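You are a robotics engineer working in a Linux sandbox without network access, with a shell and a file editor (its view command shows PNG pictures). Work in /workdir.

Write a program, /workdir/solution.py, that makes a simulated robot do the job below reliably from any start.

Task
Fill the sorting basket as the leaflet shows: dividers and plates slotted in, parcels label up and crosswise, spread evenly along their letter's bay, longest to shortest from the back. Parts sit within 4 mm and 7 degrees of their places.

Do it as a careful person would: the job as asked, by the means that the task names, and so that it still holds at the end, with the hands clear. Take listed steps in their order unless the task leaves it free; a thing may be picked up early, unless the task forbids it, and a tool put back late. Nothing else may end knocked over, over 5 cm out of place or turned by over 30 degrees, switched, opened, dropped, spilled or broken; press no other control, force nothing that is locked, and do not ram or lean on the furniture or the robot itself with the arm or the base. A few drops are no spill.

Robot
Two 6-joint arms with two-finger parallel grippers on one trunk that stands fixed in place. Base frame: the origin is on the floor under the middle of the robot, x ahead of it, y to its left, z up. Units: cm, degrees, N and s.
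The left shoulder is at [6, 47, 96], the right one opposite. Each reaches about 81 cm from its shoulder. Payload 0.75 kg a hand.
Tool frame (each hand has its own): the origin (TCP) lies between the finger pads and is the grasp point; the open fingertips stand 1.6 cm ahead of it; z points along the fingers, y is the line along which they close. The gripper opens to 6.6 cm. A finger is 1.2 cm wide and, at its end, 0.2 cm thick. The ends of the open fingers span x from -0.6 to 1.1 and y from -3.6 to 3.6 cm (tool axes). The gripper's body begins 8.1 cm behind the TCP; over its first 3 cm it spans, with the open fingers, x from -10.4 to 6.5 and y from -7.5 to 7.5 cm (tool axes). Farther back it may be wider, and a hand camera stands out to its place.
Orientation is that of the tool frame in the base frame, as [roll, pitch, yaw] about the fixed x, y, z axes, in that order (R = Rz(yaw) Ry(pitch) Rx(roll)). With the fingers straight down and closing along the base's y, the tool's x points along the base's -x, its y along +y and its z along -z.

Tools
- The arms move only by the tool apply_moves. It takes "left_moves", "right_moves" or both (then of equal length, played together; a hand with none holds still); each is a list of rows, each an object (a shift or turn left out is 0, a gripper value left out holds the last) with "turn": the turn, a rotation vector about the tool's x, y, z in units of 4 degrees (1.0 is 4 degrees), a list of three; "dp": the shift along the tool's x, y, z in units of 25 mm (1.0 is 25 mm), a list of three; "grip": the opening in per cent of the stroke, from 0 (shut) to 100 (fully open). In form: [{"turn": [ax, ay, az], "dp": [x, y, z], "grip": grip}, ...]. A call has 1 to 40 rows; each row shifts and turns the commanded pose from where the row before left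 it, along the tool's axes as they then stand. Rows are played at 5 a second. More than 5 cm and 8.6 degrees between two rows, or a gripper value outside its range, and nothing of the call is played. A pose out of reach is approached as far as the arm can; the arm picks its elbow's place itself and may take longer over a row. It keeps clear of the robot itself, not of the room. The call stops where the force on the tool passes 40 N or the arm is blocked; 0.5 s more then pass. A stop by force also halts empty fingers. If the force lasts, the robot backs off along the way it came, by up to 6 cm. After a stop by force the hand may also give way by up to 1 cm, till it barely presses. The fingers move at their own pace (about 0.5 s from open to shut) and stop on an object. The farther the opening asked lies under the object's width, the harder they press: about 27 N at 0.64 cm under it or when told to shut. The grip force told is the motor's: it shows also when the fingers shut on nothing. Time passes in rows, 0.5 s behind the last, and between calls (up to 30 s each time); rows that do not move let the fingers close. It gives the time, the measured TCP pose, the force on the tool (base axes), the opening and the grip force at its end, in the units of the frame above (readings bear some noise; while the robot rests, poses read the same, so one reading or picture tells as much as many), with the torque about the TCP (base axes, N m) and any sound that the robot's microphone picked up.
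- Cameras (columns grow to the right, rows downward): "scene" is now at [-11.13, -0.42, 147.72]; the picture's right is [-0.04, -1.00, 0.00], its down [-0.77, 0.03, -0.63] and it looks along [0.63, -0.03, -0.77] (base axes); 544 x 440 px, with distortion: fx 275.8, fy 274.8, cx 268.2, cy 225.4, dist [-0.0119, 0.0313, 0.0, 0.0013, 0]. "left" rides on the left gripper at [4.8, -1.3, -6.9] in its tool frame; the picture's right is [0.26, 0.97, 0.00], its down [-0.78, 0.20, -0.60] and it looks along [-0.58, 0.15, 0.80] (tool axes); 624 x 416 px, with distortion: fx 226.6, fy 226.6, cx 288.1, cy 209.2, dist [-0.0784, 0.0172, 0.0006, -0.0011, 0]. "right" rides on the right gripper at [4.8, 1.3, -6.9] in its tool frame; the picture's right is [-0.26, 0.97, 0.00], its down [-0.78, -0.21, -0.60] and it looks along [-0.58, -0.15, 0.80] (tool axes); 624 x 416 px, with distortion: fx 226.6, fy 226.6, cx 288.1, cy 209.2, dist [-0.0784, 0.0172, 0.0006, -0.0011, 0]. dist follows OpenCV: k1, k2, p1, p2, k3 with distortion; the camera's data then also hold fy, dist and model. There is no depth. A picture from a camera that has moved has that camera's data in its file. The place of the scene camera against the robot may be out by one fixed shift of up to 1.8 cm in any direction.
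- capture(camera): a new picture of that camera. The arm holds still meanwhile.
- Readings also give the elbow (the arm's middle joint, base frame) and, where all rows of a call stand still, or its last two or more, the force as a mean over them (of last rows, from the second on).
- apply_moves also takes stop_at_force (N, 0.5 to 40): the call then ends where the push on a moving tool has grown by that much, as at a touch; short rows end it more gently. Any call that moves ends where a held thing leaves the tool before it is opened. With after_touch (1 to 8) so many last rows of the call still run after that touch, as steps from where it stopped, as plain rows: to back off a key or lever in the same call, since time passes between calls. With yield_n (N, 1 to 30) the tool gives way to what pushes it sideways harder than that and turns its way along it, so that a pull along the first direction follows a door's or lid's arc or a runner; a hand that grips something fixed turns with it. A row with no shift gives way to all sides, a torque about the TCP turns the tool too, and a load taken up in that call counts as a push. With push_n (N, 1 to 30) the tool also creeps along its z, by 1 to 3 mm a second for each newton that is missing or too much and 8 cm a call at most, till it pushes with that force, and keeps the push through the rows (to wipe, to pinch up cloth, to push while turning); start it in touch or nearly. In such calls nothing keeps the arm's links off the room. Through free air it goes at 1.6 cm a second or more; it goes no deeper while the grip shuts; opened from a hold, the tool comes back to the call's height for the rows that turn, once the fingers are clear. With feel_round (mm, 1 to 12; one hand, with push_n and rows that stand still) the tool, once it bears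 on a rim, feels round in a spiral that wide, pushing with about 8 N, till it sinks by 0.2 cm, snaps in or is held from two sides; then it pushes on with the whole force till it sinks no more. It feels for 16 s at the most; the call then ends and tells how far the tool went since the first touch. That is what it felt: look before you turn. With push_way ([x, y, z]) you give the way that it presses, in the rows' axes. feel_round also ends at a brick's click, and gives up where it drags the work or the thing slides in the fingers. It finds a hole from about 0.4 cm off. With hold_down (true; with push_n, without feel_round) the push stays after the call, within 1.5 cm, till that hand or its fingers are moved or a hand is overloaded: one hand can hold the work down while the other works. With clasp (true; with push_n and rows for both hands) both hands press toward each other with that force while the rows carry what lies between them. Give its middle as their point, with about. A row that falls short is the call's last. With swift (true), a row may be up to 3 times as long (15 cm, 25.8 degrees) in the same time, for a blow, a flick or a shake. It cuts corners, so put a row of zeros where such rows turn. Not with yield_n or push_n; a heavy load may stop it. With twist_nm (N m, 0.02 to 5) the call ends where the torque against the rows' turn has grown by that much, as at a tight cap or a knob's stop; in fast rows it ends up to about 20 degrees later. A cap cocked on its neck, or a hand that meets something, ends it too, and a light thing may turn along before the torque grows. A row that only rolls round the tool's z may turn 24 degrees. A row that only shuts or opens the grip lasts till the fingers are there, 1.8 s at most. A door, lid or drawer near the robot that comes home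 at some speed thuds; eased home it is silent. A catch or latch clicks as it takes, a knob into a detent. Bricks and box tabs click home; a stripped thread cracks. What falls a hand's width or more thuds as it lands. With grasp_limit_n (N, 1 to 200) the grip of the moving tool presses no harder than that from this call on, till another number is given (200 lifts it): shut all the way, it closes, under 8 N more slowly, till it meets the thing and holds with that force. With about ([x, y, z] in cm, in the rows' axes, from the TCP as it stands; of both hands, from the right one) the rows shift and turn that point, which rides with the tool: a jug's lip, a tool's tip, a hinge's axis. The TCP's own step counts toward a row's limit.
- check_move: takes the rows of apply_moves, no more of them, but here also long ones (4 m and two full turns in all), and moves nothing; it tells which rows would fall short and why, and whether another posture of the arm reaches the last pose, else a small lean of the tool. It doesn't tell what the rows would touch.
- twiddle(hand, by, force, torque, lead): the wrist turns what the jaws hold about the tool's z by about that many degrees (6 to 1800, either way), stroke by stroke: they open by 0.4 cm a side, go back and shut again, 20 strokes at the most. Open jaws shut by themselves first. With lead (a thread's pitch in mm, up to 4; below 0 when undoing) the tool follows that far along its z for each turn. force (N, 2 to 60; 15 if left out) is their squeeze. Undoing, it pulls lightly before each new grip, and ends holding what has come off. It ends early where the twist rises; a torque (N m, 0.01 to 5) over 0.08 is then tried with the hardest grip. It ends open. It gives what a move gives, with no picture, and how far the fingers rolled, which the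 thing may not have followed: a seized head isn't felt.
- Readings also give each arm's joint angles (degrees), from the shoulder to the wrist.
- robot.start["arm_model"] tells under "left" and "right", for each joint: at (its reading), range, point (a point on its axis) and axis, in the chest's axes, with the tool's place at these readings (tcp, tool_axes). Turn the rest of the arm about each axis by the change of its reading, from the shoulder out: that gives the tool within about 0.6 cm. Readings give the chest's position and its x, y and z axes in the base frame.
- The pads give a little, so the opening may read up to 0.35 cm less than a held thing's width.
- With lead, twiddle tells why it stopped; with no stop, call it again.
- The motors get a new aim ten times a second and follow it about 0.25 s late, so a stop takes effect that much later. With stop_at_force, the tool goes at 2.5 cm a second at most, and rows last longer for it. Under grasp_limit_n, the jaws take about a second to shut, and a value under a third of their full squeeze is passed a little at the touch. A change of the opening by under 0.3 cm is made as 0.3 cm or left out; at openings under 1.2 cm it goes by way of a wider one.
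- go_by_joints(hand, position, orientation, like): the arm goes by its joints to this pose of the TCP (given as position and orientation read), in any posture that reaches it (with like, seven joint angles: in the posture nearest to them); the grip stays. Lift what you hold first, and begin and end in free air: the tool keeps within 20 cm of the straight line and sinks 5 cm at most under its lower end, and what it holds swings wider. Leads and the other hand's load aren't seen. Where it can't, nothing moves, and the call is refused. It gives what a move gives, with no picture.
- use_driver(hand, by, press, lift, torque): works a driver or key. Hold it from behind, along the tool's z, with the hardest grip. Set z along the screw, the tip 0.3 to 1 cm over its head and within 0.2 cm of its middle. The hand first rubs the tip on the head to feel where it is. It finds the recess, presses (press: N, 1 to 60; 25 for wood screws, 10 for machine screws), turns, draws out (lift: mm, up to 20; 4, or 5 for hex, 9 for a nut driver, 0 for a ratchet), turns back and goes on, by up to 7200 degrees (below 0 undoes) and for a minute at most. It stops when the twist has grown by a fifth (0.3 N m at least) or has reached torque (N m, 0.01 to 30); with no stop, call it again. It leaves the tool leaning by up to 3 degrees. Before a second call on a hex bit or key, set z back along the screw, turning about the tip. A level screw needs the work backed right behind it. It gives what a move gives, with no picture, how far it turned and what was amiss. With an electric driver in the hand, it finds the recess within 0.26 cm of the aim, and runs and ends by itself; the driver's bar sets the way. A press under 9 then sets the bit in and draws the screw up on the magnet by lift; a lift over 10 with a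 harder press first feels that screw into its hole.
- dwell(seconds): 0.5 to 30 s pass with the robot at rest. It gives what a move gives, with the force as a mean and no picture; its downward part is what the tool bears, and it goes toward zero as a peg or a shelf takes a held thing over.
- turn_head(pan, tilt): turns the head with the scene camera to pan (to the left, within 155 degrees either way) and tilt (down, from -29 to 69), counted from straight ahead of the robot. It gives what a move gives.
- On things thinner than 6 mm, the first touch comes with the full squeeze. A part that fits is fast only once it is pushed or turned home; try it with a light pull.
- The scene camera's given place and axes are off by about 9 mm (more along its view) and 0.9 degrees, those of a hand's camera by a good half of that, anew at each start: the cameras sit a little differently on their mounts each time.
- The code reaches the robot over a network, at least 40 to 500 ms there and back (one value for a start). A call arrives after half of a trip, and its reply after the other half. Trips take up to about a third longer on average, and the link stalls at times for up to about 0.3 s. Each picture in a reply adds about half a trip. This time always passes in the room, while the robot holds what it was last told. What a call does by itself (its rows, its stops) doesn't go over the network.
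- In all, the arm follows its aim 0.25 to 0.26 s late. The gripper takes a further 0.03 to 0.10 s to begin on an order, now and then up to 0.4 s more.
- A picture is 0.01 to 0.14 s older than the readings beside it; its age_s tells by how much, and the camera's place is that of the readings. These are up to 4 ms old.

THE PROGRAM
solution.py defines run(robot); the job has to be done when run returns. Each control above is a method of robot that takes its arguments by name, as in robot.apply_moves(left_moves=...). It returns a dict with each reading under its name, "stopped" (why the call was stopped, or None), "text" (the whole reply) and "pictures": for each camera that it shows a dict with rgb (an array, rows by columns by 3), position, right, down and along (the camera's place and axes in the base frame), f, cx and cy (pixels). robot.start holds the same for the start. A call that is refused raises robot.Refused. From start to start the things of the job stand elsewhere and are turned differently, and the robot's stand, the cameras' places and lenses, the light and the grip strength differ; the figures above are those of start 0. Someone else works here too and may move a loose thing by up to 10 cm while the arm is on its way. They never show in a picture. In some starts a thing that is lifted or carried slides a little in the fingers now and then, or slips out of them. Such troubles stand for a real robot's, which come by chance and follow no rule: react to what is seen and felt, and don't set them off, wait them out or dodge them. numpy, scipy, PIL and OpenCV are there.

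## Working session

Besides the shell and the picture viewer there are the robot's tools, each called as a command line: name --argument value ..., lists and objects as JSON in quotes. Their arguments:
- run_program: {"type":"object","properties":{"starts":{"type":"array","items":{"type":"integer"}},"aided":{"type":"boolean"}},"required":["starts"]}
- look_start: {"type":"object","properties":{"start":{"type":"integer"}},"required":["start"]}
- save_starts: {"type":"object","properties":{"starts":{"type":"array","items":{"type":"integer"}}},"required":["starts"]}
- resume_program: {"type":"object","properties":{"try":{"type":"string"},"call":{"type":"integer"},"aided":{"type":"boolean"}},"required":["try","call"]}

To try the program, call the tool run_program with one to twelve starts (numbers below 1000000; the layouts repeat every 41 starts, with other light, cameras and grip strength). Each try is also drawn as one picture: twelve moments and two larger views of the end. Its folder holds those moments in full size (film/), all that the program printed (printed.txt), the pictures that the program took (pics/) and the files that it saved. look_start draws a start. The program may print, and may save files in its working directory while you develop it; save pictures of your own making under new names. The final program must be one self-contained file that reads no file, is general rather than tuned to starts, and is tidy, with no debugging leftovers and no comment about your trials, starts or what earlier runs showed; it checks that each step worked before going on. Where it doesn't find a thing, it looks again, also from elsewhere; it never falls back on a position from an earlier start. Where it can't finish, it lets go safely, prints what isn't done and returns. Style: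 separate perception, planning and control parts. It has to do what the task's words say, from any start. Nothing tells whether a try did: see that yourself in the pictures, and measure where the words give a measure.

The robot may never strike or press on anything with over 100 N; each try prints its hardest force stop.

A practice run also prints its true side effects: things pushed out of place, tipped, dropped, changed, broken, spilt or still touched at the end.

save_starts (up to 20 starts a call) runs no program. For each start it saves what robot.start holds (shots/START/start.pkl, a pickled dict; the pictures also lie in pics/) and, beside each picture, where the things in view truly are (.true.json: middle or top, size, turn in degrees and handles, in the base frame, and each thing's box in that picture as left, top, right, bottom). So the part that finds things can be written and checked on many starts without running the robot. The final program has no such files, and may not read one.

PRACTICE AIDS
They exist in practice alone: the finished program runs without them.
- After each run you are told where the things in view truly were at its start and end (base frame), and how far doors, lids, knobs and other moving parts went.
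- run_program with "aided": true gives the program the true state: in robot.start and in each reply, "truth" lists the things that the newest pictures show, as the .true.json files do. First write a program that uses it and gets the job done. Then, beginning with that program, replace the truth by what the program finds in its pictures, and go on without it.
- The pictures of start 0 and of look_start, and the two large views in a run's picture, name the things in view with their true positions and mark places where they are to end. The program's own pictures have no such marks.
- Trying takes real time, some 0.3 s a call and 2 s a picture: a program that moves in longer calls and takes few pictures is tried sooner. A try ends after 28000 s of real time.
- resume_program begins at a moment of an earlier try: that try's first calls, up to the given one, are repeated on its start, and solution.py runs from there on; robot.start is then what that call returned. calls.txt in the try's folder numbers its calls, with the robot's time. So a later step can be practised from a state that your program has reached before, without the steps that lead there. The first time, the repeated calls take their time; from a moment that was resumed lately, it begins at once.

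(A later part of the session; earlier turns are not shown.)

```bash
cd /workdir; cat src/64_handling.py src/70_job.py
```

```text
# ======================================================================================================================
# Control: taking, passing, placing and inserting parts
# ======================================================================================================================

SQUEEZE = {"parcel": 15.0, "plate": 200.0, "divider": 200.0}
LIGHT_SQUEEZE = 6.0
AS_PLANNED = (0.4, 5.0)  # how far things may lie from where a plan has them


def centred(grip):
    """The grip after the fingers have squared the part up and pushed it to their middle."""
    axis = np.argmax(abs(grip[:3, 1]))
    closing = np.eye(3)[axis] * np.sign(grip[axis, 1])
    rotation = Rotation.from_rotvec(np.cross(grip[:3, 1], closing)).as_matrix() @ grip[:3, :3]
    return make_pose(rotation, apply(grip, [PAD])[0] * (closing == 0) - rotation @ PAD)


class Handler:
    """Carries out the steps of a plan. A step ends early where a look shows that the plan no longer holds."""

    def __init__(self, rig, eyes):
        self.rig, self.eyes, self.world = rig, eyes, rig.world
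        self.drag_lead = collections.defaultdict(shift)  # how far beyond its place each parcel has to be dragged

    def _spans(self, hand, width):
        return max(width - 0.45, 0.1) < self.rig.arms[hand].opening < width + 0.25

    def _check_hold(self, hand):
        held = self.rig.held[hand]
        if not self._spans(hand, held.width):
            raise Trouble(f"the {held.part.name} has slipped out of the fingers")

    def _shut_on(self, hand, held):
        self.rig.arms[hand].grip(0, SQUEEZE[held.part.kind])
        self.rig.held[hand] = held if self._spans(hand, held.width) else None
        return self.rig.held[hand] is not None

    def _withdraw(self, reach):
        arm = self.rig.arms[reach.hand]
        self.rig.held[reach.hand] = None
        arm.grip(reach.opening)
        arm.through(way_up(arm.tool, reach.lift)[1:])

    def _straddle(self, part, reach):
        """Brings the open fingers round a part. Gives the tool's aim, or None if the part is not as planned."""
        rig, hand, arm = self.rig, reach.hand, self.rig.arms[reach.hand]
        rig.open(hand)
        rig.go(hand, way_up(reach.tool, reach.lift)[-1])
        if not self.eyes.confirm(part, hand) or not alike(self.world.poses[part], reach.pose, *AS_PLANNED):
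            return None
        way = way_up(self.world.poses[part] @ inverse(reach.pose) @ reach.tool, reach.lift)
        rig.open(hand, reach.opening)
        arm.through(way[-2:2:-1], 2.5)
        arm.settle(way[3], (0.25, 0.25, 0.4, 2, 2, 2), tries=3)
        arm.through(way[2::-1], 1.5)
        arm.settle(way[0], (0.2, 0.2, 0.15, 1.5, 1.5, 1.0), tries=3)
        return way[0]

    def _leave(self, part, reach, pose):
        """Lets go of a part at a pose, and measures where it has come to rest."""
        self.world.poses[part] = pose
        self._withdraw(reach)
        self.rig.open(reach.hand)
        self.eyes.measure(part, self.eyes.picture(reach.hand))

    def pick(self, part, reach):
        if self._straddle(part, reach) is None:
            return
        arm, origin = self.rig.arms[reach.hand], self.world.poses[part]
        held = Held(part, centred(inverse(origin) @ arm.tool), reach.width, origin)
        self.world.forget(part)
        if not self._shut_on(reach.hand, held):
            self._withdraw(reach)
            raise Trouble(f"the fingers missed the {part.name}")
        way = way_up(arm.tool, reach.lift, part)
        if not arm.draw_up(min(SLOT_DEPTH[part.kind], reach.lift - 2)):
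            self._leave(part, reach, origin)
            raise Trouble(f"the {part.name} sticks")
        arm.through(way[way[:, 2, 3] > arm.tool[2, 3] + 0.3], 1.5)

    def drag(self, part, reach):
        """Takes light hold of a parcel that lies near its place, and drags it there."""
        world, arm, aim = self.world, self.rig.arms[reach.hand], self._straddle(part, reach)
        if aim is None:
            return
        grip = inverse(world.poses[part]) @ aim
        along = (inverse(aim) @ arm.tool)[:3, 3] * [1, 0, 1]
        goal = self.drag_lead[part] @ world.target(part) @ grip @ shift(*along)
        arm.grip(0, LIGHT_SQUEEZE)
        arm.line(goal, 0.7, free=False)
        arm.settle(goal, (0.07, 0.07, 0.2, 2, 2, 1.2), inverse(grip)[:3, 3], free=False)
        self._leave(part, reach, world.target(part))
        if world.in_place(part, 0.7, 10.0):
            self.drag_lead[part] = shift(*0.7 * (world.target(part) - world.poses[part])[:2, 3]) @ self.drag_lead[part]

    def put(self, reach):
        """Sets the held part down or slots it in, and measures where it has come to rest."""
        rig, world, hand, arm = self.rig, self.world, reach.hand, self.rig.arms[reach.hand]
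        held, basket, inside = rig.held[hand], world.basket, world.in_basket(reach.pose)
        part = held.part

        def look(looker):
            """Gives the part's place and the tool's pose for it, as they now are."""
            self._check_hold(hand)
            view = self.eyes.check_grip(hand, looker)
            if inside:
                self.eyes.track_basket(view)
            moved = world.basket @ inverse(basket) if inside else np.eye(4)
            return moved @ reach.pose, moved @ reach.tool @ inverse(reach.grip) @ held.final_grip

        rig.go(hand, way_up(reach.tool, reach.lift, part)[-1])
        pose, tool = look(hand)
        if not alike(tool, reach.tool, *AS_PLANNED):
            return
        way, above = way_up(tool, reach.lift, part), shift(z=SLOT_DEPTH[part.kind] + 0.8) @ tool
        arm.through([*way[way[:, 2, 3] > above[2, 3] + 1][-2::-1], above])
        middle = inverse(held.grip)[:3, 3]
        arm.settle(above, (0.2, 0.2, 0.3, 2, 2, 2), middle, tries=3)
        if part.kind == "parcel":
            pose, tool = look(hand)
            arm.line(shift(z=0.12) @ tool, 1.0)
            arm.settle(shift(z=0.12) @ tool, (0.1, 0.1, 0.12, 2, 2, 1.5), middle)
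        else:
            looker = other(hand) if part.kind == "plate" and self.eyes.watch(hand) else hand
            pose = self._insert(reach, Entry.best(rig.obstacles(hand), hand, pose, held), looker, look)
            rig.park(other(hand))
        self._leave(part, reach, pose)

    def _insert(self, reach, entry, looker, look):
        """Dips the held part at the likeliest places of its slot until it goes in. Gives the slot's pose."""
        arm, held = self.rig.arms[reach.hand], self.rig.held[reach.hand]
        search = SlotSearch(held.part, entry.tilt != 0)
        if entry.tilt:
            arm.line(shift(z=0.3) @ entry.tools(reach.pose, held)[0])
        for _ in range(12):
            seat, tool = look(looker)
            if not alike(tool, reach.tool, 1.0, 7.0):
                raise Trouble(f"the {held.part.name} has turned in the fingers")
            aim, to_lead = seat @ search.best_guess(), inverse(held.grip) @ entry.lead
            over, mouth, inside, *squaring = entry.tools(aim, held)
            arm.line(over, 1.0, free=False)
            arm.settle(over, (0.08, 0.08, 0.2, 0.8, 0.8, 0.5), to_lead[:3, 3], tries=5)
            arm.line(mouth, 0.7, free=False)
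            met = inverse(seat) @ arm.tool @ to_lead
            if not arm.sinks([inside], 0.4):
                search.failed_at(met)
            elif ((not entry.tilt or arm.sinks(squaring, 0.5))
                  and arm.sinks([shift(z=-0.25) @ aim @ held.final_grip], 0.25 + 0.25 * SLOT_DEPTH[held.part.kind])
                  and self._is_seated(reach.hand, looker, seat)):
                return seat
            arm.line(shift(z=(over - arm.tool)[2, 3] + 0.2) @ arm.tool, 1.0, free=False)
        raise Trouble(f"the {held.part.name} does not go in")

    def _is_seated(self, hand, looker, seat):
        """Whether a part that has gone down is in its slot, rather than beside it."""
        arm, held = self.rig.arms[hand], self.rig.held[hand]
        arm.relax()
        if looker == hand:
            return True
        pose = self.eyes.held_pose(self.eyes.picture(looker), hand, lowest=seat[2, 3] - 0.8)
        pose = arm.tool @ inverse(held.final_grip) if pose is None else pose
        return (abs(apply(inverse(seat) @ pose, [(0, 0, -1.2)])[0, :2]) < 0.42).all()

    def hand_over(self, giver, step):
        rig, taker, held = self.rig, step.hand, self.rig.held[giver]
        arm, planned = rig.arms[taker], held.grip
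        rig.go(giver, step.pose @ held.grip)
        rig.open(taker)
        rig.route(taker, solve_joints(taker, step.pose @ step.grip @ shift(z=-HANDOVER_BACK)))
        self._check_hold(giver)
        self.eyes.check_grip(giver)
        self.eyes.check_grip(giver, looker=taker)
        if not alike(held.grip, planned, *AS_PLANNED):
            return
        pose, leaver = rig.arms[giver].tool @ inverse(held.grip), taker
        tool = pose @ step.grip
        rig.open(taker, min(step.width + 2 * HANDOVER_GAP, FULL_OPENING))
        try:
            arm.line(tool @ shift(z=-3.0), 2.0)
            arm.settle(tool @ shift(z=-3.0), (0.2, 0.2, 0.2, 2, 2, 2), tries=3)
            arm.line(tool, 1.2)
            arm.settle(tool, (0.15, 0.15, 0.15, 2, 2, 2), tries=3)
            if not self._shut_on(taker, Held(held.part, centred(inverse(pose) @ arm.tool), step.width, held.origin)):
                raise Trouble(f"the {taker} hand missed the {held.part.name}")
            leaver = giver
        finally:
            rig.held[leaver] = None
            rig.arms[leaver].grip((held if leaver == giver else step).width + 2 * HANDOVER_GAP)
            rig.arms[leaver].line(rig.arms[leaver].tool @ shift(z=-HANDOVER_BACK), 2.0)

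    def slide_basket(self, goal, tolerance):
        """Slides the basket by its front rim until it is within a length and an angle of the goal."""
        rig, world, before = self.rig, self.world, self.world.basket
        grips = {hand: rim_grip(hand, before, goal) for hand in HANDS}
        rig.park(*HANDS)
        for hand, grip in grips.items():
            rig.open(hand, 4.5)
            rig.route(hand, solve_joints(hand, before @ grip @ shift(z=-RIM_BACK)))
            self.eyes.track_basket(self.eyes.picture(hand))
        if not alike(world.basket, before, 1.0, 3.0):
            raise Trouble("the basket has moved")
        with contextlib.ExitStack() as afterwards:
            for hand, arm in rig.arms.items():
                arm.line(world.basket @ grips[hand])
                afterwards.callback(self._leave_rim, hand)
                arm.settle(world.basket @ grips[hand], (0.15, 0.15, 0.15, 2, 2, 1))
            for arm in rig.arms.values():
                arm.grip(0)
                afterwards.callback(arm.relax)
                if abs(arm.opening - RIM_WIDTH) > 0.6:
                    raise Trouble("the fingers missed the basket's rim")
            self._steer_basket(goal, tolerance)
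        self.eyes.relocate_basket()

    def _steer_basket(self, goal, tolerance):
        """Moves the held basket in ever shorter stretches, for friction lets it be steered only while it slides."""
        world, arms = self.world, self.rig.arms.values()
        ahead = goal[:2, 0] * np.sign((goal - world.basket)[:2, 3] @ goal[:2, 0] + 1e-9)
        for _ in range(14):
            if alike(world.basket, goal, *tolerance):
                return
            left = max((goal - world.basket)[:2, 3] @ ahead, 0.0)
            motions = blend(world.basket, shift(*-ahead * min(0.3 * left, 3.0)) @ goal, 0.5) @ inverse(world.basket)
            before = [arm.tool for arm in arms]
            play(self.rig.robot, {arm: arm.commands_under_load(motions) for arm in arms})
            world.move_basket(carried_along(world.basket, before, [arm.tool for arm in arms]))
            self.eyes.track_basket_by_both()

    def _leave_rim(self, hand):
        arm = self.rig.arms[hand]
        arm.grip(4.5)
        arm.line(arm.tool @ shift(z=-RIM_BACK))
        self.rig.open(hand)

    def back_off(self):
        """After trouble: notes a part that is no longer held, and lifts the hands clear of what is round them."""
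        rig = self.rig
        for hand, arm in rig.arms.items():
            arm.slack.distrust()
            if held := rig.held[hand]:
                arm.grip(0, SQUEEZE[held.part.kind])
                if not self._spans(hand, held.width):
                    self.world.last_seen[held.part] = (arm.tool @ inverse(held.grip))[:3, 3]
                    rig.held[hand] = held = None
            if Obstacles(self.world).clearance(apply(arm.tool, rig.points(hand))) < 2.2 or arm.tool[2, 3] < 84:
                arm.through(way_up(arm.tool, 10.0, held and held.part)[1:], 1.5)
            if not held:
                rig.open(hand)

    def lay_down(self, hand):
        """Lowers the held part to whatever is under it, and lets go."""
        arm, held = self.rig.arms[hand], self.rig.held[hand]
        points = apply(arm.tool, self.rig.points(hand))
        room = (points[:, 2] - Relief(self.world).at(points)).min()
        with contextlib.suppress(Trouble):
            arm.line(shift(z=-room) @ arm.tool, 1.0, free=False, stop_at_force=12)
        self.world.last_seen[held.part] = arm.tool[:3, 3]
        self._withdraw(Reach(hand, None, held.grip, held.width, arm.tool, held.width + 1.5, 10.0))


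# ======================================================================================================================
# The job
# ======================================================================================================================

class NoWay(Exception):
    """A part is not to be found, or cannot be brought to its place."""


class Job:
    """Does the leaflet's steps in their order, and tries again where something goes wrong."""

    WELL_PLACED, PLACED = (0.2, 3.5), (0.31, 5.5)
    MOST_STEPS, MOST_TROUBLES = 24, 5  # for one part at a time

    def __init__(self, robot):
        self.mishaps = (Trouble, robot.Refused, ValueError, cv2.error)
        self.rig = Rig(robot)
        self.eyes = Eyes(self.rig)
        self.world = self.handler = None
        self.drags, self.slides = collections.Counter(), collections.Counter()

    def attempt(self, action, *arguments):
        """Runs an action, and gets the hands clear if it fails. Tells whether it ran to its end."""
        try:
            action(*arguments)
            return True
        except self.mishaps as mishap:
            print(f"trouble: {mishap}")
        if self.handler:
            with contextlib.suppress(*self.mishaps):
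                self.handler.back_off()
                self.eyes.relocate_basket()
        return False

    def prepare(self):
        if not self.handler:
            self.eyes.find_basket()
            self.world, self.handler = self.rig.world, Handler(self.rig, self.eyes)
        self.eyes.survey()
        for part in PARTS:
            if part not in self.world.poses:
                self.eyes.search(part, self.last_seen(part))

    def last_seen(self, part):
        """Where to begin looking for a part. One not yet seen may stand by its like, or lie behind the basket."""
        likes = [pose for each, pose in self.world.poses.items() if each.kind == part.kind != "parcel"]
        return self.world.last_seen.get(part, (likes or [self.world.board @ shift(BOARD_HALF[0])])[0][:3, 3])

    def bring_basket_near(self):
        """Slides the basket to where the hands reach all of it."""
        places = working_places(self.world)
        if places and not alike(self.world.basket, places[0], 2.5, 6.0):
            self.handler.slide_basket(places[0], (0.6, 1.0))
            self.eyes.study_floor(3, doubt=2.0)

    def return_basket(self):
        if not alike(self.world.basket, self.world.home, 0.25, 0.7):
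            self.handler.slide_basket(self.world.home, (0.08, 0.2))

    def is_done(self, part):
        return self.world.in_place(part, *(self.WELL_PLACED if self.drags[part] < 2 else self.PLACED))

    def step(self, part):
        """Takes the next step toward a part's place."""
        world, hand = self.world, self.rig.holder()
        if hand:
            return self.carry_on(hand)
        if part not in world.poses:
            if not self.eyes.search(part, self.last_seen(part)):
                raise NoWay(f"the {part.name} is not to be found")
            return
        planner = Planner(world, part, world.target(part))
        reach = planner.drag_from(world.poses[part]) if self.drags[part] % 6 < 5 else None
        if reach or world.in_place(part, *self.PLACED):
            self.drags[part] += 1
            return reach and self.handler.drag(part, reach)
        reach, cost = planner.from_rest(world.poses[part])
        if cost > 30 and self.slides[part] < 2:
            cost_there, place = best_working_place(world, part)
            if cost_there < cost - 5 and not alike(place, world.basket, 1.0, 3.0):
                self.slides[part] += 1
                return self.handler.slide_basket(place, (0.3, 1.0))
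        if not reach:
            raise NoWay(f"no way to bring the {part.name} to its place")
        self.handler.pick(part, reach)

    def carry_on(self, hand):
        held = self.rig.held[hand]
        planner = Planner(self.world, held.part, self.world.target(held.part))
        step = planner.from_hand(hand, held.final_grip, held.width)
        if isinstance(step, Handover):
            return self.handler.hand_over(hand, step)
        self.handler.put(step or planner.set_down(hand, held.final_grip, held.width, held.origin))
        self.drags[held.part] = 0

    def set_down(self, hand):
        held = self.rig.held[hand]
        planner = Planner(self.world, held.part, self.world.target(held.part))
        self.handler.put(planner.set_down(hand, held.final_grip, held.width, held.origin))

    def let_go(self):
        for way in (self.set_down, self.set_down, self.set_down, self.handler.lay_down):
            if self.rig.holder():
                self.attempt(way, self.rig.holder())

    def bring(self, part):
        troubles = 0
        try:
            for _ in range(self.MOST_STEPS):
                if not self.is_done(part) and troubles < self.MOST_TROUBLES:
                    troubles += not self.attempt(self.step, part)
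        except NoWay as reason:
            print(reason)
        self.let_go()

    def review(self):
        """Measures all parts once more, and takes a closer look at those that are not in place."""
        view = self.eyes.relocate_basket()
        for part in PARTS:
            if self.world.in_place(part, 1.0, 10.0):
                view = self.eyes.measure(part, view)
            if part in self.world.poses and part in self.undone():
                view = self.eyes.measure(part) or view

    def undone(self):
        return [part for part in PARTS if not (self.world and self.world.in_place(part, *self.PLACED))]

    def fill(self):
        """Goes through the leaflet's steps, and again for what is not in place after that."""
        for _ in range(3):
            for step in (DIVIDERS, PLATES, PARCELS):
                if todo := [part for part in self.undone() if part in step]:
                    self.attempt(self.bring_basket_near)
                for part in todo:
                    self.bring(part)
            self.attempt(self.review)
            if not self.undone():
                return

    def put_basket_back(self):
        """Returns the basket to where it stood. Tells whether all in it has stayed in place."""
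        undone, before = self.undone(), self.world.basket
        for _ in range(3):
            self.attempt(self.return_basket)
        if self.world.basket is not before:
            self.attempt(self.review)
        return set(self.undone()) <= set(undone)

    def run(self):
        if any(self.attempt(self.prepare) for _ in range(3)):
            for _ in range(3):
                self.fill()
                if self.put_basket_back():
                    break
        if self.world:
            self.attempt(self.rig.park, *HANDS)
        undone = ", ".join(part.name for part in self.undone())
        print(f"Not in place: {undone}." if undone else "The basket is filled as the leaflet shows.")


def run(robot):
    Job(robot).run()
```

```bash
cd /workdir; cat src/52_grips.py
```

```text
# ======================================================================================================================
# Planning: grips, handovers and the way of a part to its place
# ======================================================================================================================

LEAST_CLEARANCE = 0.24


@dataclass
class Grips:
    """Ways to hold a part: the tool's poses in the part's frame, and what each costs."""
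    poses: np.ndarray
    widths: np.ndarray
    costs: np.ndarray

    @staticmethod
    def only(pose, width):
        return Grips(pose[None], np.array([width]), np.zeros(1))

    def __getitem__(self, index):
        return Grips(self.poses[index], self.widths[index], self.costs[index])

    def charged(self, costs):
        return Grips(self.poses, self.widths, self.costs + costs)

    def possible(self, most=None):
        """The numbers of the cheapest grips that can be used."""
        return np.argsort(self.costs)[:np.isfinite(self.costs).sum()][:most]


@functools.cache
def grips_of(part):
    """All the grips that hold a part by two opposite faces."""
    length, width, height = part.size
    if part.kind == "parcel":
        along = [x for x in (0, 0.7, -0.7, 1.4, -1.4, 2.1, -2.1) if abs(x) < length / 2 - 0.8]
        levels = [z for z in (0, 0.4, -0.4) if abs(z) < height / 2 - 0.45]
        spots = [(1, (x, 0, z), 0.35 * abs(x) + 0.3 * abs(z)) for x in along for z in levels]
        spots += [(2, (x, 0, 0), 1.0 + 0.35 * abs(x)) for x in along]
        spots += [(0, (0, 0, z), 0.5 + 0.3 * abs(z)) for z in levels if length < FULL_OPENING - 1]
    elif part.kind == "divider":
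        spots = [(1, (x, 0, 1.9), 0.03 * x * x) for x in (0, 2, -2, 4, -4, 6, -6, 8, -8)]
    else:
        spots = [(1, (0, 0, 1.3), 0.0)] + [(1, (x, 0, z), 1.5) for x in (-1.0, 1.0) for z in (1.7, 0.7, 0.0)]
        spots += [(0, (0, 0, z), 1.5) for z in (1.5, 0.3)] + [(0, (0, y, -0.6), 12.0) for y in (-0.6, 0.6)]
    closing = {0: turn("z", 90), 1: np.eye(4), 2: turn("x", 90)}
    angle, roll = grid(range(0, 360, 10), (0, 180))
    turns = turn("y", angle) @ turn("z", roll) @ shift(*-PAD)
    grips = Grips(np.concatenate([shift(*spot) @ closing[axis] @ turns for axis, spot, _ in spots]),
                  np.repeat([part.size[axis] for axis, _, _ in spots], len(turns)),
                  np.repeat([cost for _, _, cost in spots], len(turns)))
    body = apply(grips.poses, np.vstack(list(BODY_POINTS.values())))
    return grips[box_distance(body, -part.size / 2, part.size / 2).min(axis=1) > 0.8]


def held_points(part, grip, inset=0.0):
    """Points on the edges of a held part, in the tool frame."""
    return apply(inverse(grip), box_edges(inset - part.size / 2, part.size / 2 - inset, 0.9))


@dataclass
class Reach:
    """How a hand takes a part from a resting pose, or leaves it there."""
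    hand: str
    pose: np.ndarray
    grip: np.ndarray
    width: float
    tool: np.ndarray
    opening: float
    lift: float


def way_up(tool, lift, load=None):
    """Tool poses that lead up from a grip and a little toward the robot. Fingers without a load first draw back."""
    rise = np.linspace(0, lift, 7)[:, None]
    straight = {"parcel": 2.0, "plate": 4.0, "divider": 8.0}[load.kind] if load else 3.0
    back = np.minimum(rise, 0.0 if load else 3.0)
    poses = np.repeat(tool[..., None, :, :], len(rise), axis=-3)
    poses[..., :3, 3] += (rise - back) * [0, 0, 1] - back * poses[..., :3, 2] - (rise - straight).clip(0) * [0.17, 0, 0]
    return poses


class Access:
    """The cheapest way for a hand to use each grip for leaving a part at one resting pose.

    Where the hand has no room to stand square to a parcel, it tips about the parcel's length.
    """

    TIPS, TIP_COST = (0, 7, -7, 13, -13, 19, -19, 25, -25, 30, -30), 0.12
    GAPS = ((1.0, 0.0), (0.45, 0.8))  # between the open fingers and the part, each with its cost
    LEEWAY = 0.0  # how near the parcel itself may come to other things beyond the usual

    def __init__(self, obstacles, hand, part, pose, grips):
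        self.obstacles, self.hand, self.part, self.pose, self.grips = obstacles, hand, part, pose, grips
        self.height = abs(pose[2, :3]) @ part.size
        ring = pose[:3, 3] + np.column_stack(grid((-4, 0, 4), (-4, 0, 4), (0,)))
        top = obstacles.at(np.vstack([ring, apply(pose, box_corners(part.size / 2))]))[:, -1].max()
        self.lift = np.clip(top + 2.0 - (pose[2, 3] - self.height / 2), 6.0, 13.0)
        self.costs = np.full(len(grips.costs), np.inf)
        self.tools, self.openings = pose @ grips.poses, grips.widths.copy()
        usable = (abs(self.tools[:, 2, 1]) < 0.35) & (self.tools[:, 2, 2] < -0.25) & np.isfinite(grips.costs)
        tips = self.TIPS if part.kind == "parcel" else (0,)
        for tip, (gap, gap_cost) in itertools.product(tips, self.GAPS):
            least = self.TIP_COST * abs(tip) + gap_cost
            numbers = np.nonzero(usable & (self.costs > least + 0.3))[0]
            for batch in np.array_split(numbers, len(numbers) // 120 + 1):
                self._improve(batch, tip, gap, least)

    def _tipped(self, index, tip, rise):
        """The tools, raised and then tipped about the part's middle."""
        tools = self.pose @ self.grips.poses[index]
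        middle = shift(*self.pose[:3, 3]) @ turn("z", np.degrees(np.arctan2(tools[:, 1, 1], tools[:, 0, 1])))
        return middle @ turn("y", tip) @ shift(z=rise) @ inverse(middle) @ tools

    def _tools(self, index, tip):
        """A tipped parcel is set on its edge. It sinks back between the opening fingers, and so stays in the middle."""
        sine, cosine = abs(np.sin(np.radians(tip))), np.cos(np.radians(tip))
        rise = (self.grips.widths[index] / 2 - 0.35) * sine - (self.height / 2 - 0.35) * (1 - cosine)
        return self._tipped(index, tip, rise / cosine)

    def _other_ways(self, index, tools, openings):
        """The tool poses, and the points that ride along, of the ways on which the hand holds the part."""
        way = way_up(tools, self.lift, self.part)
        ways = [(way, gripper_points(self.hand, self.grips.widths[index]))]
        if self.part.kind == "parcel":
            ways.append((way[:, 1:], held_points(self.part, self.grips.poses[index], self.LEEWAY)))
        return ways

    def _improve(self, index, tip, gap, least):
        tools, widths = self._tools(index, tip), self.grips.widths[index]
        openings = np.minimum(widths + 2 * gap + self.height * abs(np.sin(np.radians(tip))) / 2, FULL_OPENING)
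        empty = way_up(tools, self.lift)
        joints = solve_joints(self.hand, np.concatenate([empty, way_up(tools, self.lift, self.part)], axis=1))
        lean = np.degrees(np.arccos(np.clip(-(self.pose @ self.grips.poses[index])[:, 2, 2], -1, 1)))
        costs = least + 0.02 * lean + joint_cost(joints)
        good = np.nonzero(costs < self.costs[index])[0]
        good = good[self.obstacles.clearance(apply(tools[good], gripper_points(self.hand, openings[good])))
                    > LEAST_CLEARANCE]
        if not len(good):
            return
        ways = [(empty[good], gripper_points(self.hand, openings[good])),
                *self._other_ways(index[good], tools[good], openings[good])]
        clearance = np.hstack([self.obstacles.clearance(apply(way, points[:, None])) for way, points in ways]).min(1)
        costs[good] += np.where(clearance > LEAST_CLEARANCE, 5.0 * (1.0 - clearance).clip(0) ** 2, np.inf)
        good = good[costs[good] < self.costs[index[good]]]
        self.costs[index[good]], self.tools[index[good]] = costs[good], tools[good]
        self.openings[index[good]] = openings[good]

    def charged(self):
        return self.grips.charged(self.costs)

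    def reach(self, number):
        return Reach(self.hand, self.pose, self.grips.poses[number], self.grips.widths[number], self.tools[number],
                     self.openings[number], self.lift)


class PickAccess(Access):
    """The ways for a hand to take a part up. A parcel may lie against other things."""

    TIPS, TIP_COST, LEEWAY = (0, 7, -7), 0.6, 0.6
    RISE = 0.0  # how far over their grip tipped fingers take hold, if the parcel is high enough

    def _tools(self, index, tip):
        """A parcel stays level between tipped fingers, so both must reach its sides. Else there is no tool pose."""
        tools, widths = self._tipped(index, tip, 0.0), self.grips.widths[index]
        if not tip:
            return tools
        ends = tools @ shift(PAD[0], np.outer((1, -1), widths / 2), FINGERTIP)
        heights = ends[..., 2, 3] - (self.pose[2, 3] - self.height / 2)
        rise = np.minimum(self.height - 0.62 - heights.max(axis=0), self.RISE)
        rise[heights.min(axis=0) + rise < 0.3] = np.nan
        return self._tipped(index, tip, rise / np.cos(np.radians(tip)))


class DragAccess(PickAccess):
    """The ways for a hand to take hold of a parcel, drag it to a target near by, and leave it there."""

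    TIPS, TIP_COST, RISE = (0, 7, -7, 10, -10, 13, -13, 16, -16, 19, -19, 25, -25), 0.2, 0.4
    GAPS = Access.GAPS + ((0.15, 3.5),)

    def __init__(self, obstacles, hand, part, pose, target):
        self.drag = blend(pose, target, 1.0, 12.0) @ inverse(pose)
        grips = grips_of(part)
        super().__init__(obstacles, hand, part, pose, grips[abs(grips.poses[:, 2, 1]) < 0.5])

    def _other_ways(self, index, tools, openings):
        way, widths = self.drag @ tools[:, None], self.grips.widths[index]
        load = held_points(self.part, inverse(self.pose) @ tools, self.LEEWAY)
        return [(way, np.concatenate([gripper_points(self.hand, widths), load], axis=1)),
                (way_up(way[:, -1], self.lift), gripper_points(self.hand, openings))]


def joint_cost(joints):
    """What it costs to go through these postures: more near the ends of the ranges, and infinite beyond them."""
    room = joint_room(joints).min(axis=-1)
    smooth = np.nan_to_num(abs(np.diff(joints, axis=-2)).max(axis=(-1, -2))) < 60
    return np.where((room > 0) & smooth, 1.5 * (1 - room / 14).clip(0) ** 2, np.inf)


@dataclass
class Handover:
    """How the other hand takes a held part over in the air."""
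    hand: str  # the hand that takes it
    pose: np.ndarray  # of the part
    grip: np.ndarray
    width: float


HANDOVER_GAP, HANDOVER_BACK = 0.7, 7.0


def hands_apart(giver, given, taken):
    """How far apart two hands stay while one closes in on a part and the other lets go of it."""
    distance = np.inf
    for hand, mine, theirs in ((giver, given, taken), (other(giver), taken, given)):
        points = gripper_points(other(hand), np.minimum(theirs.widths + HANDOVER_GAP, FULL_OPENING))[:, ::2]
        for back in (0.0, 2.5):
            near = apply(inverse(mine.poses) @ theirs.poses @ shift(z=-back), points)
            widths = mine.widths[:, None]
            distance = np.minimum(distance, gripper_distance(hand, near, widths, widths + 2 * HANDOVER_GAP).min(axis=1))
    return distance


def meeting_pose(obstacles, world, part, giver, given, taken):
    """A pose of the part over the basket at which both hands reach their grips, with its cost."""
    x, y, z, yaw, pitch, roll = grid((-7, 0), (-6, 0, 6), (101, 107), range(0, 360, 30), (-60, -30, 0, 30, 60),
                                     range(0, 360, 30))
    poses = shift(min(world.basket[0, 3], 44) + x, y, z) @ turn("z", yaw) @ turn("y", pitch) @ turn("x", roll)
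    tools = {giver: poses @ given, other(giver): poses @ taken}
    ways = {hand: tools[hand][:, None] @ shift(z=[0, -HANDOVER_BACK]) for hand in HANDS}
    joints = {hand: solve_joints(hand, ways[hand]) for hand in HANDS}
    costs = 0.04 * (z - 101) + 0.01 * abs(y) + sum(joint_cost(joints[hand]) for hand in HANDS)
    for hand in HANDS:
        costs = costs + 0.004 * np.nan_to_num(abs(joints[hand][:, 0, [3, 5]]).sum(axis=1))
        costs[tools[hand][:, 1, 2] * SIDE[hand] > -0.35] = np.inf
    for best in np.argsort(costs)[:min(np.isfinite(costs).sum(), 60)]:
        points = [apply(ways[hand][best], gripper_points(hand, FULL_OPENING)).reshape(-1, 3) for hand in HANDS]
        if obstacles.clearance(np.vstack(points + [apply(poses[best], box_corners(part.size / 2))])) > 2.9:
            return poses[best], costs[best]
    return None, np.inf


@dataclass(order=True)
class Plan:
    cost: float = np.inf
    number: int = 0  # of the grip that it begins with
    step: object = field(default=None, compare=False)  # what to do next with the part in the hand


class Planner:
    """Finds how a part gets to its place: at once, through the other hand, or by way of a rest and a new grip."""

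    HANDOVER_COST, REST_COST = 5.0, 6.0

    def __init__(self, world, part, target):
        self.world, self.part, self.target = world, part, target
        self.obstacles = Obstacles(world, without=part)
        self.grips = grips_of(part)
        self.arrival = functools.cache(lambda hand: self._access(hand, target, self.grips))

    def _access(self, hand, pose, grips):
        return Access(self.obstacles, hand, self.part, pose, grips)

    def _picks(self, hand, pose, grips):
        return PickAccess(self.obstacles, hand, self.part, pose, grips)

    def _leave(self, hand, held, pose, extra=0.0):
        access = self._access(hand, pose, held)
        costs = access.charged().costs + extra
        best = np.argmin(costs)
        return Plan(costs[best], best, access.reach(best))

    def _pass(self, hand, held, wanted, extra=0.0):
        """The best handover from one of the held grips to one of the wanted ones."""
        first, second = grid(held.possible(250), wanted.possible(250))
        given, taken = held.poses[first], wanted.poses[second]
        apart = np.linalg.norm(apply(given, [PAD]) - apply(taken, [PAD]), axis=-1)[:, 0]
        crossed = abs((given[:, :3, 1] * taken[:, :3, 1]).sum(axis=1)) < 0.5
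        wrists = np.linalg.norm(apply(given, [(0, 0, -10)]) - apply(taken, [(0, 0, -10)]), axis=-1)[:, 0]
        costs = np.where((crossed | (apart > 1.6)) & (wrists > 14), held.costs[first] + wanted.costs[second], np.inf)
        order = np.argsort(costs)[:np.isfinite(costs).sum()][:4000]
        plan, tried = Plan(), 0
        for batch in np.array_split(order, len(order) // 300 + 1):
            if not len(batch) or costs[batch[0]] + self.HANDOVER_COST + extra + 1.0 > plan.cost:
                break
            room = hands_apart(hand, held[first[batch]], wanted[second[batch]])
            totals = np.where(room > 0.45, costs[batch] + 4.0 * (1.3 - room).clip(0) ** 2, np.inf)
            for k in np.argsort(totals)[:min(np.isfinite(totals).sum(), 3)]:
                total, pair = totals[k] + self.HANDOVER_COST + extra, batch[k]
                if total + 1.0 < plan.cost and tried < 12:
                    tried += 1
                    pose, cost = meeting_pose(self.obstacles, self.world, self.part, hand, given[pair], taken[pair])
                    if total + cost < plan.cost:
                        step = Handover(other(hand), pose, taken[pair], wanted.widths[second[pair]])
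                        plan = Plan(total + cost, first[pair], step)
        return plan

    def _rests(self, hands, lie=np.eye(4)):
        """Free places for the part that these hands may well reach, the roomiest and handiest first."""
        world, part = self.world, self.part
        if part.kind != "parcel":
            slots = [world.target(each) for each in PARTS if each.kind == part.kind and each is not part]
            return list(filter(world.is_vacant, slots))
        half = abs(lie[:3, :3]) @ part.size / 2
        frames = [world.basket @ shift(x, y) for x in (-4, 0, 4) for y in BAY_Y.values()]
        frames += [world.board @ shift(x, y) for x in range(-12, 13, 3) for y in range(-39, 40, 3) if abs(y) > 25]
        poses = (np.array(frames)[:, None] @ flat_pose(0, 0, half[2], np.arange(0, 360, 90))).reshape(-1, 4, 4)
        outline = box_edges(-half - [0.2, 1.5, 0], half + [0.2, 1.5, 0], 0.6)
        points = apply(poses, outline[outline[:, 2] < 0.01 - half[2]])
        room = ((self.obstacles.at(points) < points[..., 2:] + 0.1).all(axis=1) * Obstacles.MARGINS).max(axis=1)
        spans = np.array([np.linalg.norm(poses[:, :3, 3] - SHOULDER[hand], axis=1) for hand in hands])
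        costs = (0.004 * (spans - 45) ** 2).sum(axis=0) - 0.5 * room
        usable = (room > 0) & (spans.max(axis=0) < 72) & (np.linalg.norm((poses - self.target)[:, :3, 3], axis=1) > 1)
        return list(poses[usable][np.argsort(costs[usable])] @ lie)

    def _relays(self, putter, most):
        """Rests from which a hand can bring the part straight to its place, each with what that costs."""
        for finisher in HANDS:
            arrival = self.arrival(finisher).charged()
            grips = arrival[arrival.possible(60)]
            onward = ((pose, self._picks(finisher, pose, grips).charged().costs.min())
                      for pose in (self._rests({putter, finisher})[:80] if len(grips.costs) else ()))
            yield from itertools.islice((relay for relay in onward if np.isfinite(relay[1])), most)

    def _at_once(self, hand, held):
        return self._leave(hand, held, self.target)

    def _by_pass(self, hand, held):
        return self._pass(hand, held, self.arrival(other(hand)).charged())

    def _by_rest(self, hand, held):
        numbers = held.possible(150)
        plan = min((self._leave(hand, held[numbers], pose, self.REST_COST + onward)
                    for pose, onward in self._relays(hand, 16)), default=Plan())
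        return Plan(plan.cost, numbers[plan.number], plan.step)

    def _by_pass_and_rest(self, hand, held):
        plan, putter = Plan(), other(hand)
        for pose, onward in self._relays(putter, 6):
            if self.REST_COST + onward + self.HANDOVER_COST + 3.0 < plan.cost:
                wanted = self._access(putter, pose, self.grips).charged()
                plan = min(plan, self._pass(hand, held, wanted, self.REST_COST + onward))
        return plan

    def _by_rest_and_more(self, hand, held):
        plan = Plan()
        for pose in self._rests({hand})[:4]:
            option = self._leave(hand, held, pose, self.REST_COST)
            if option.cost < plan.cost:
                holds = {each: self._picks(each, pose, self.grips).charged() for each in HANDS}
                plan = min(plan, Plan(option.cost + self._best(holds, 3)[1].cost, option.number, option.step))
        return plan

    def _best(self, holds, depth=5):
        """The best of the hands that can hold the part, with its plan. A longer way is tried only if it may pay."""
        ways = ((0.0, self._at_once), (10.0, self._by_pass), (18.0, self._by_rest), (26.0, self._by_pass_and_rest),
                (60.0, self._by_rest_and_more))
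        best_hand, best = None, Plan()
        for (worth_it, way), (hand, held) in itertools.product(ways[:depth], holds.items()):
            if len(held.possible()) and best.cost > worth_it + held.costs.min():
                plan = way(hand, held)
                if plan.cost < best.cost:
                    best_hand, best = hand, plan
        return best_hand, best

    def drag_from(self, pose):
        """How to drag a parcel that lies near its place, or None."""
        if self.part.kind != "parcel" or pose[2, 2] < 0.99 or not alike(pose, self.target, 3.5, 40.0):
            return None
        accesses = [DragAccess(self.obstacles, hand, self.part, pose, self.target) for hand in HANDS]
        best = min(accesses, key=lambda access: access.charged().costs.min())
        return next(map(best.reach, best.charged().possible(1)), None)

    def from_rest(self, pose):
        """How to take the part up, and what its whole way costs; that is infinite if there is no way."""
        picks = {hand: self._picks(hand, pose, self.grips) for hand in HANDS}
        hand, plan = self._best({hand: access.charged() for hand, access in picks.items()})
        return hand and picks[hand].reach(plan.number), plan.cost

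    def from_hand(self, hand, grip, width):
        """What to do with the part that a hand holds: a Reach, a Handover, or None if there is no way."""
        return self._best({hand: Grips.only(grip, width)})[1].step

    def set_down(self, hand, grip, width, origin):
        """Any way to be rid of the held part: back to its origin, or to a free place, on any of its faces."""
        lies = [turn("x", angle) for angle in (0, 180, 90, -90)] if self.part.kind == "parcel" else [np.eye(4)]
        for pose in [origin] + [pose for lie in lies for pose in self._rests({hand}, lie)[:24]]:
            plan = self._leave(hand, Grips.only(grip, width), pose)
            if np.isfinite(plan.cost):
                return plan.step
        raise Trouble(f"no place to set the {self.part.name} down")
```

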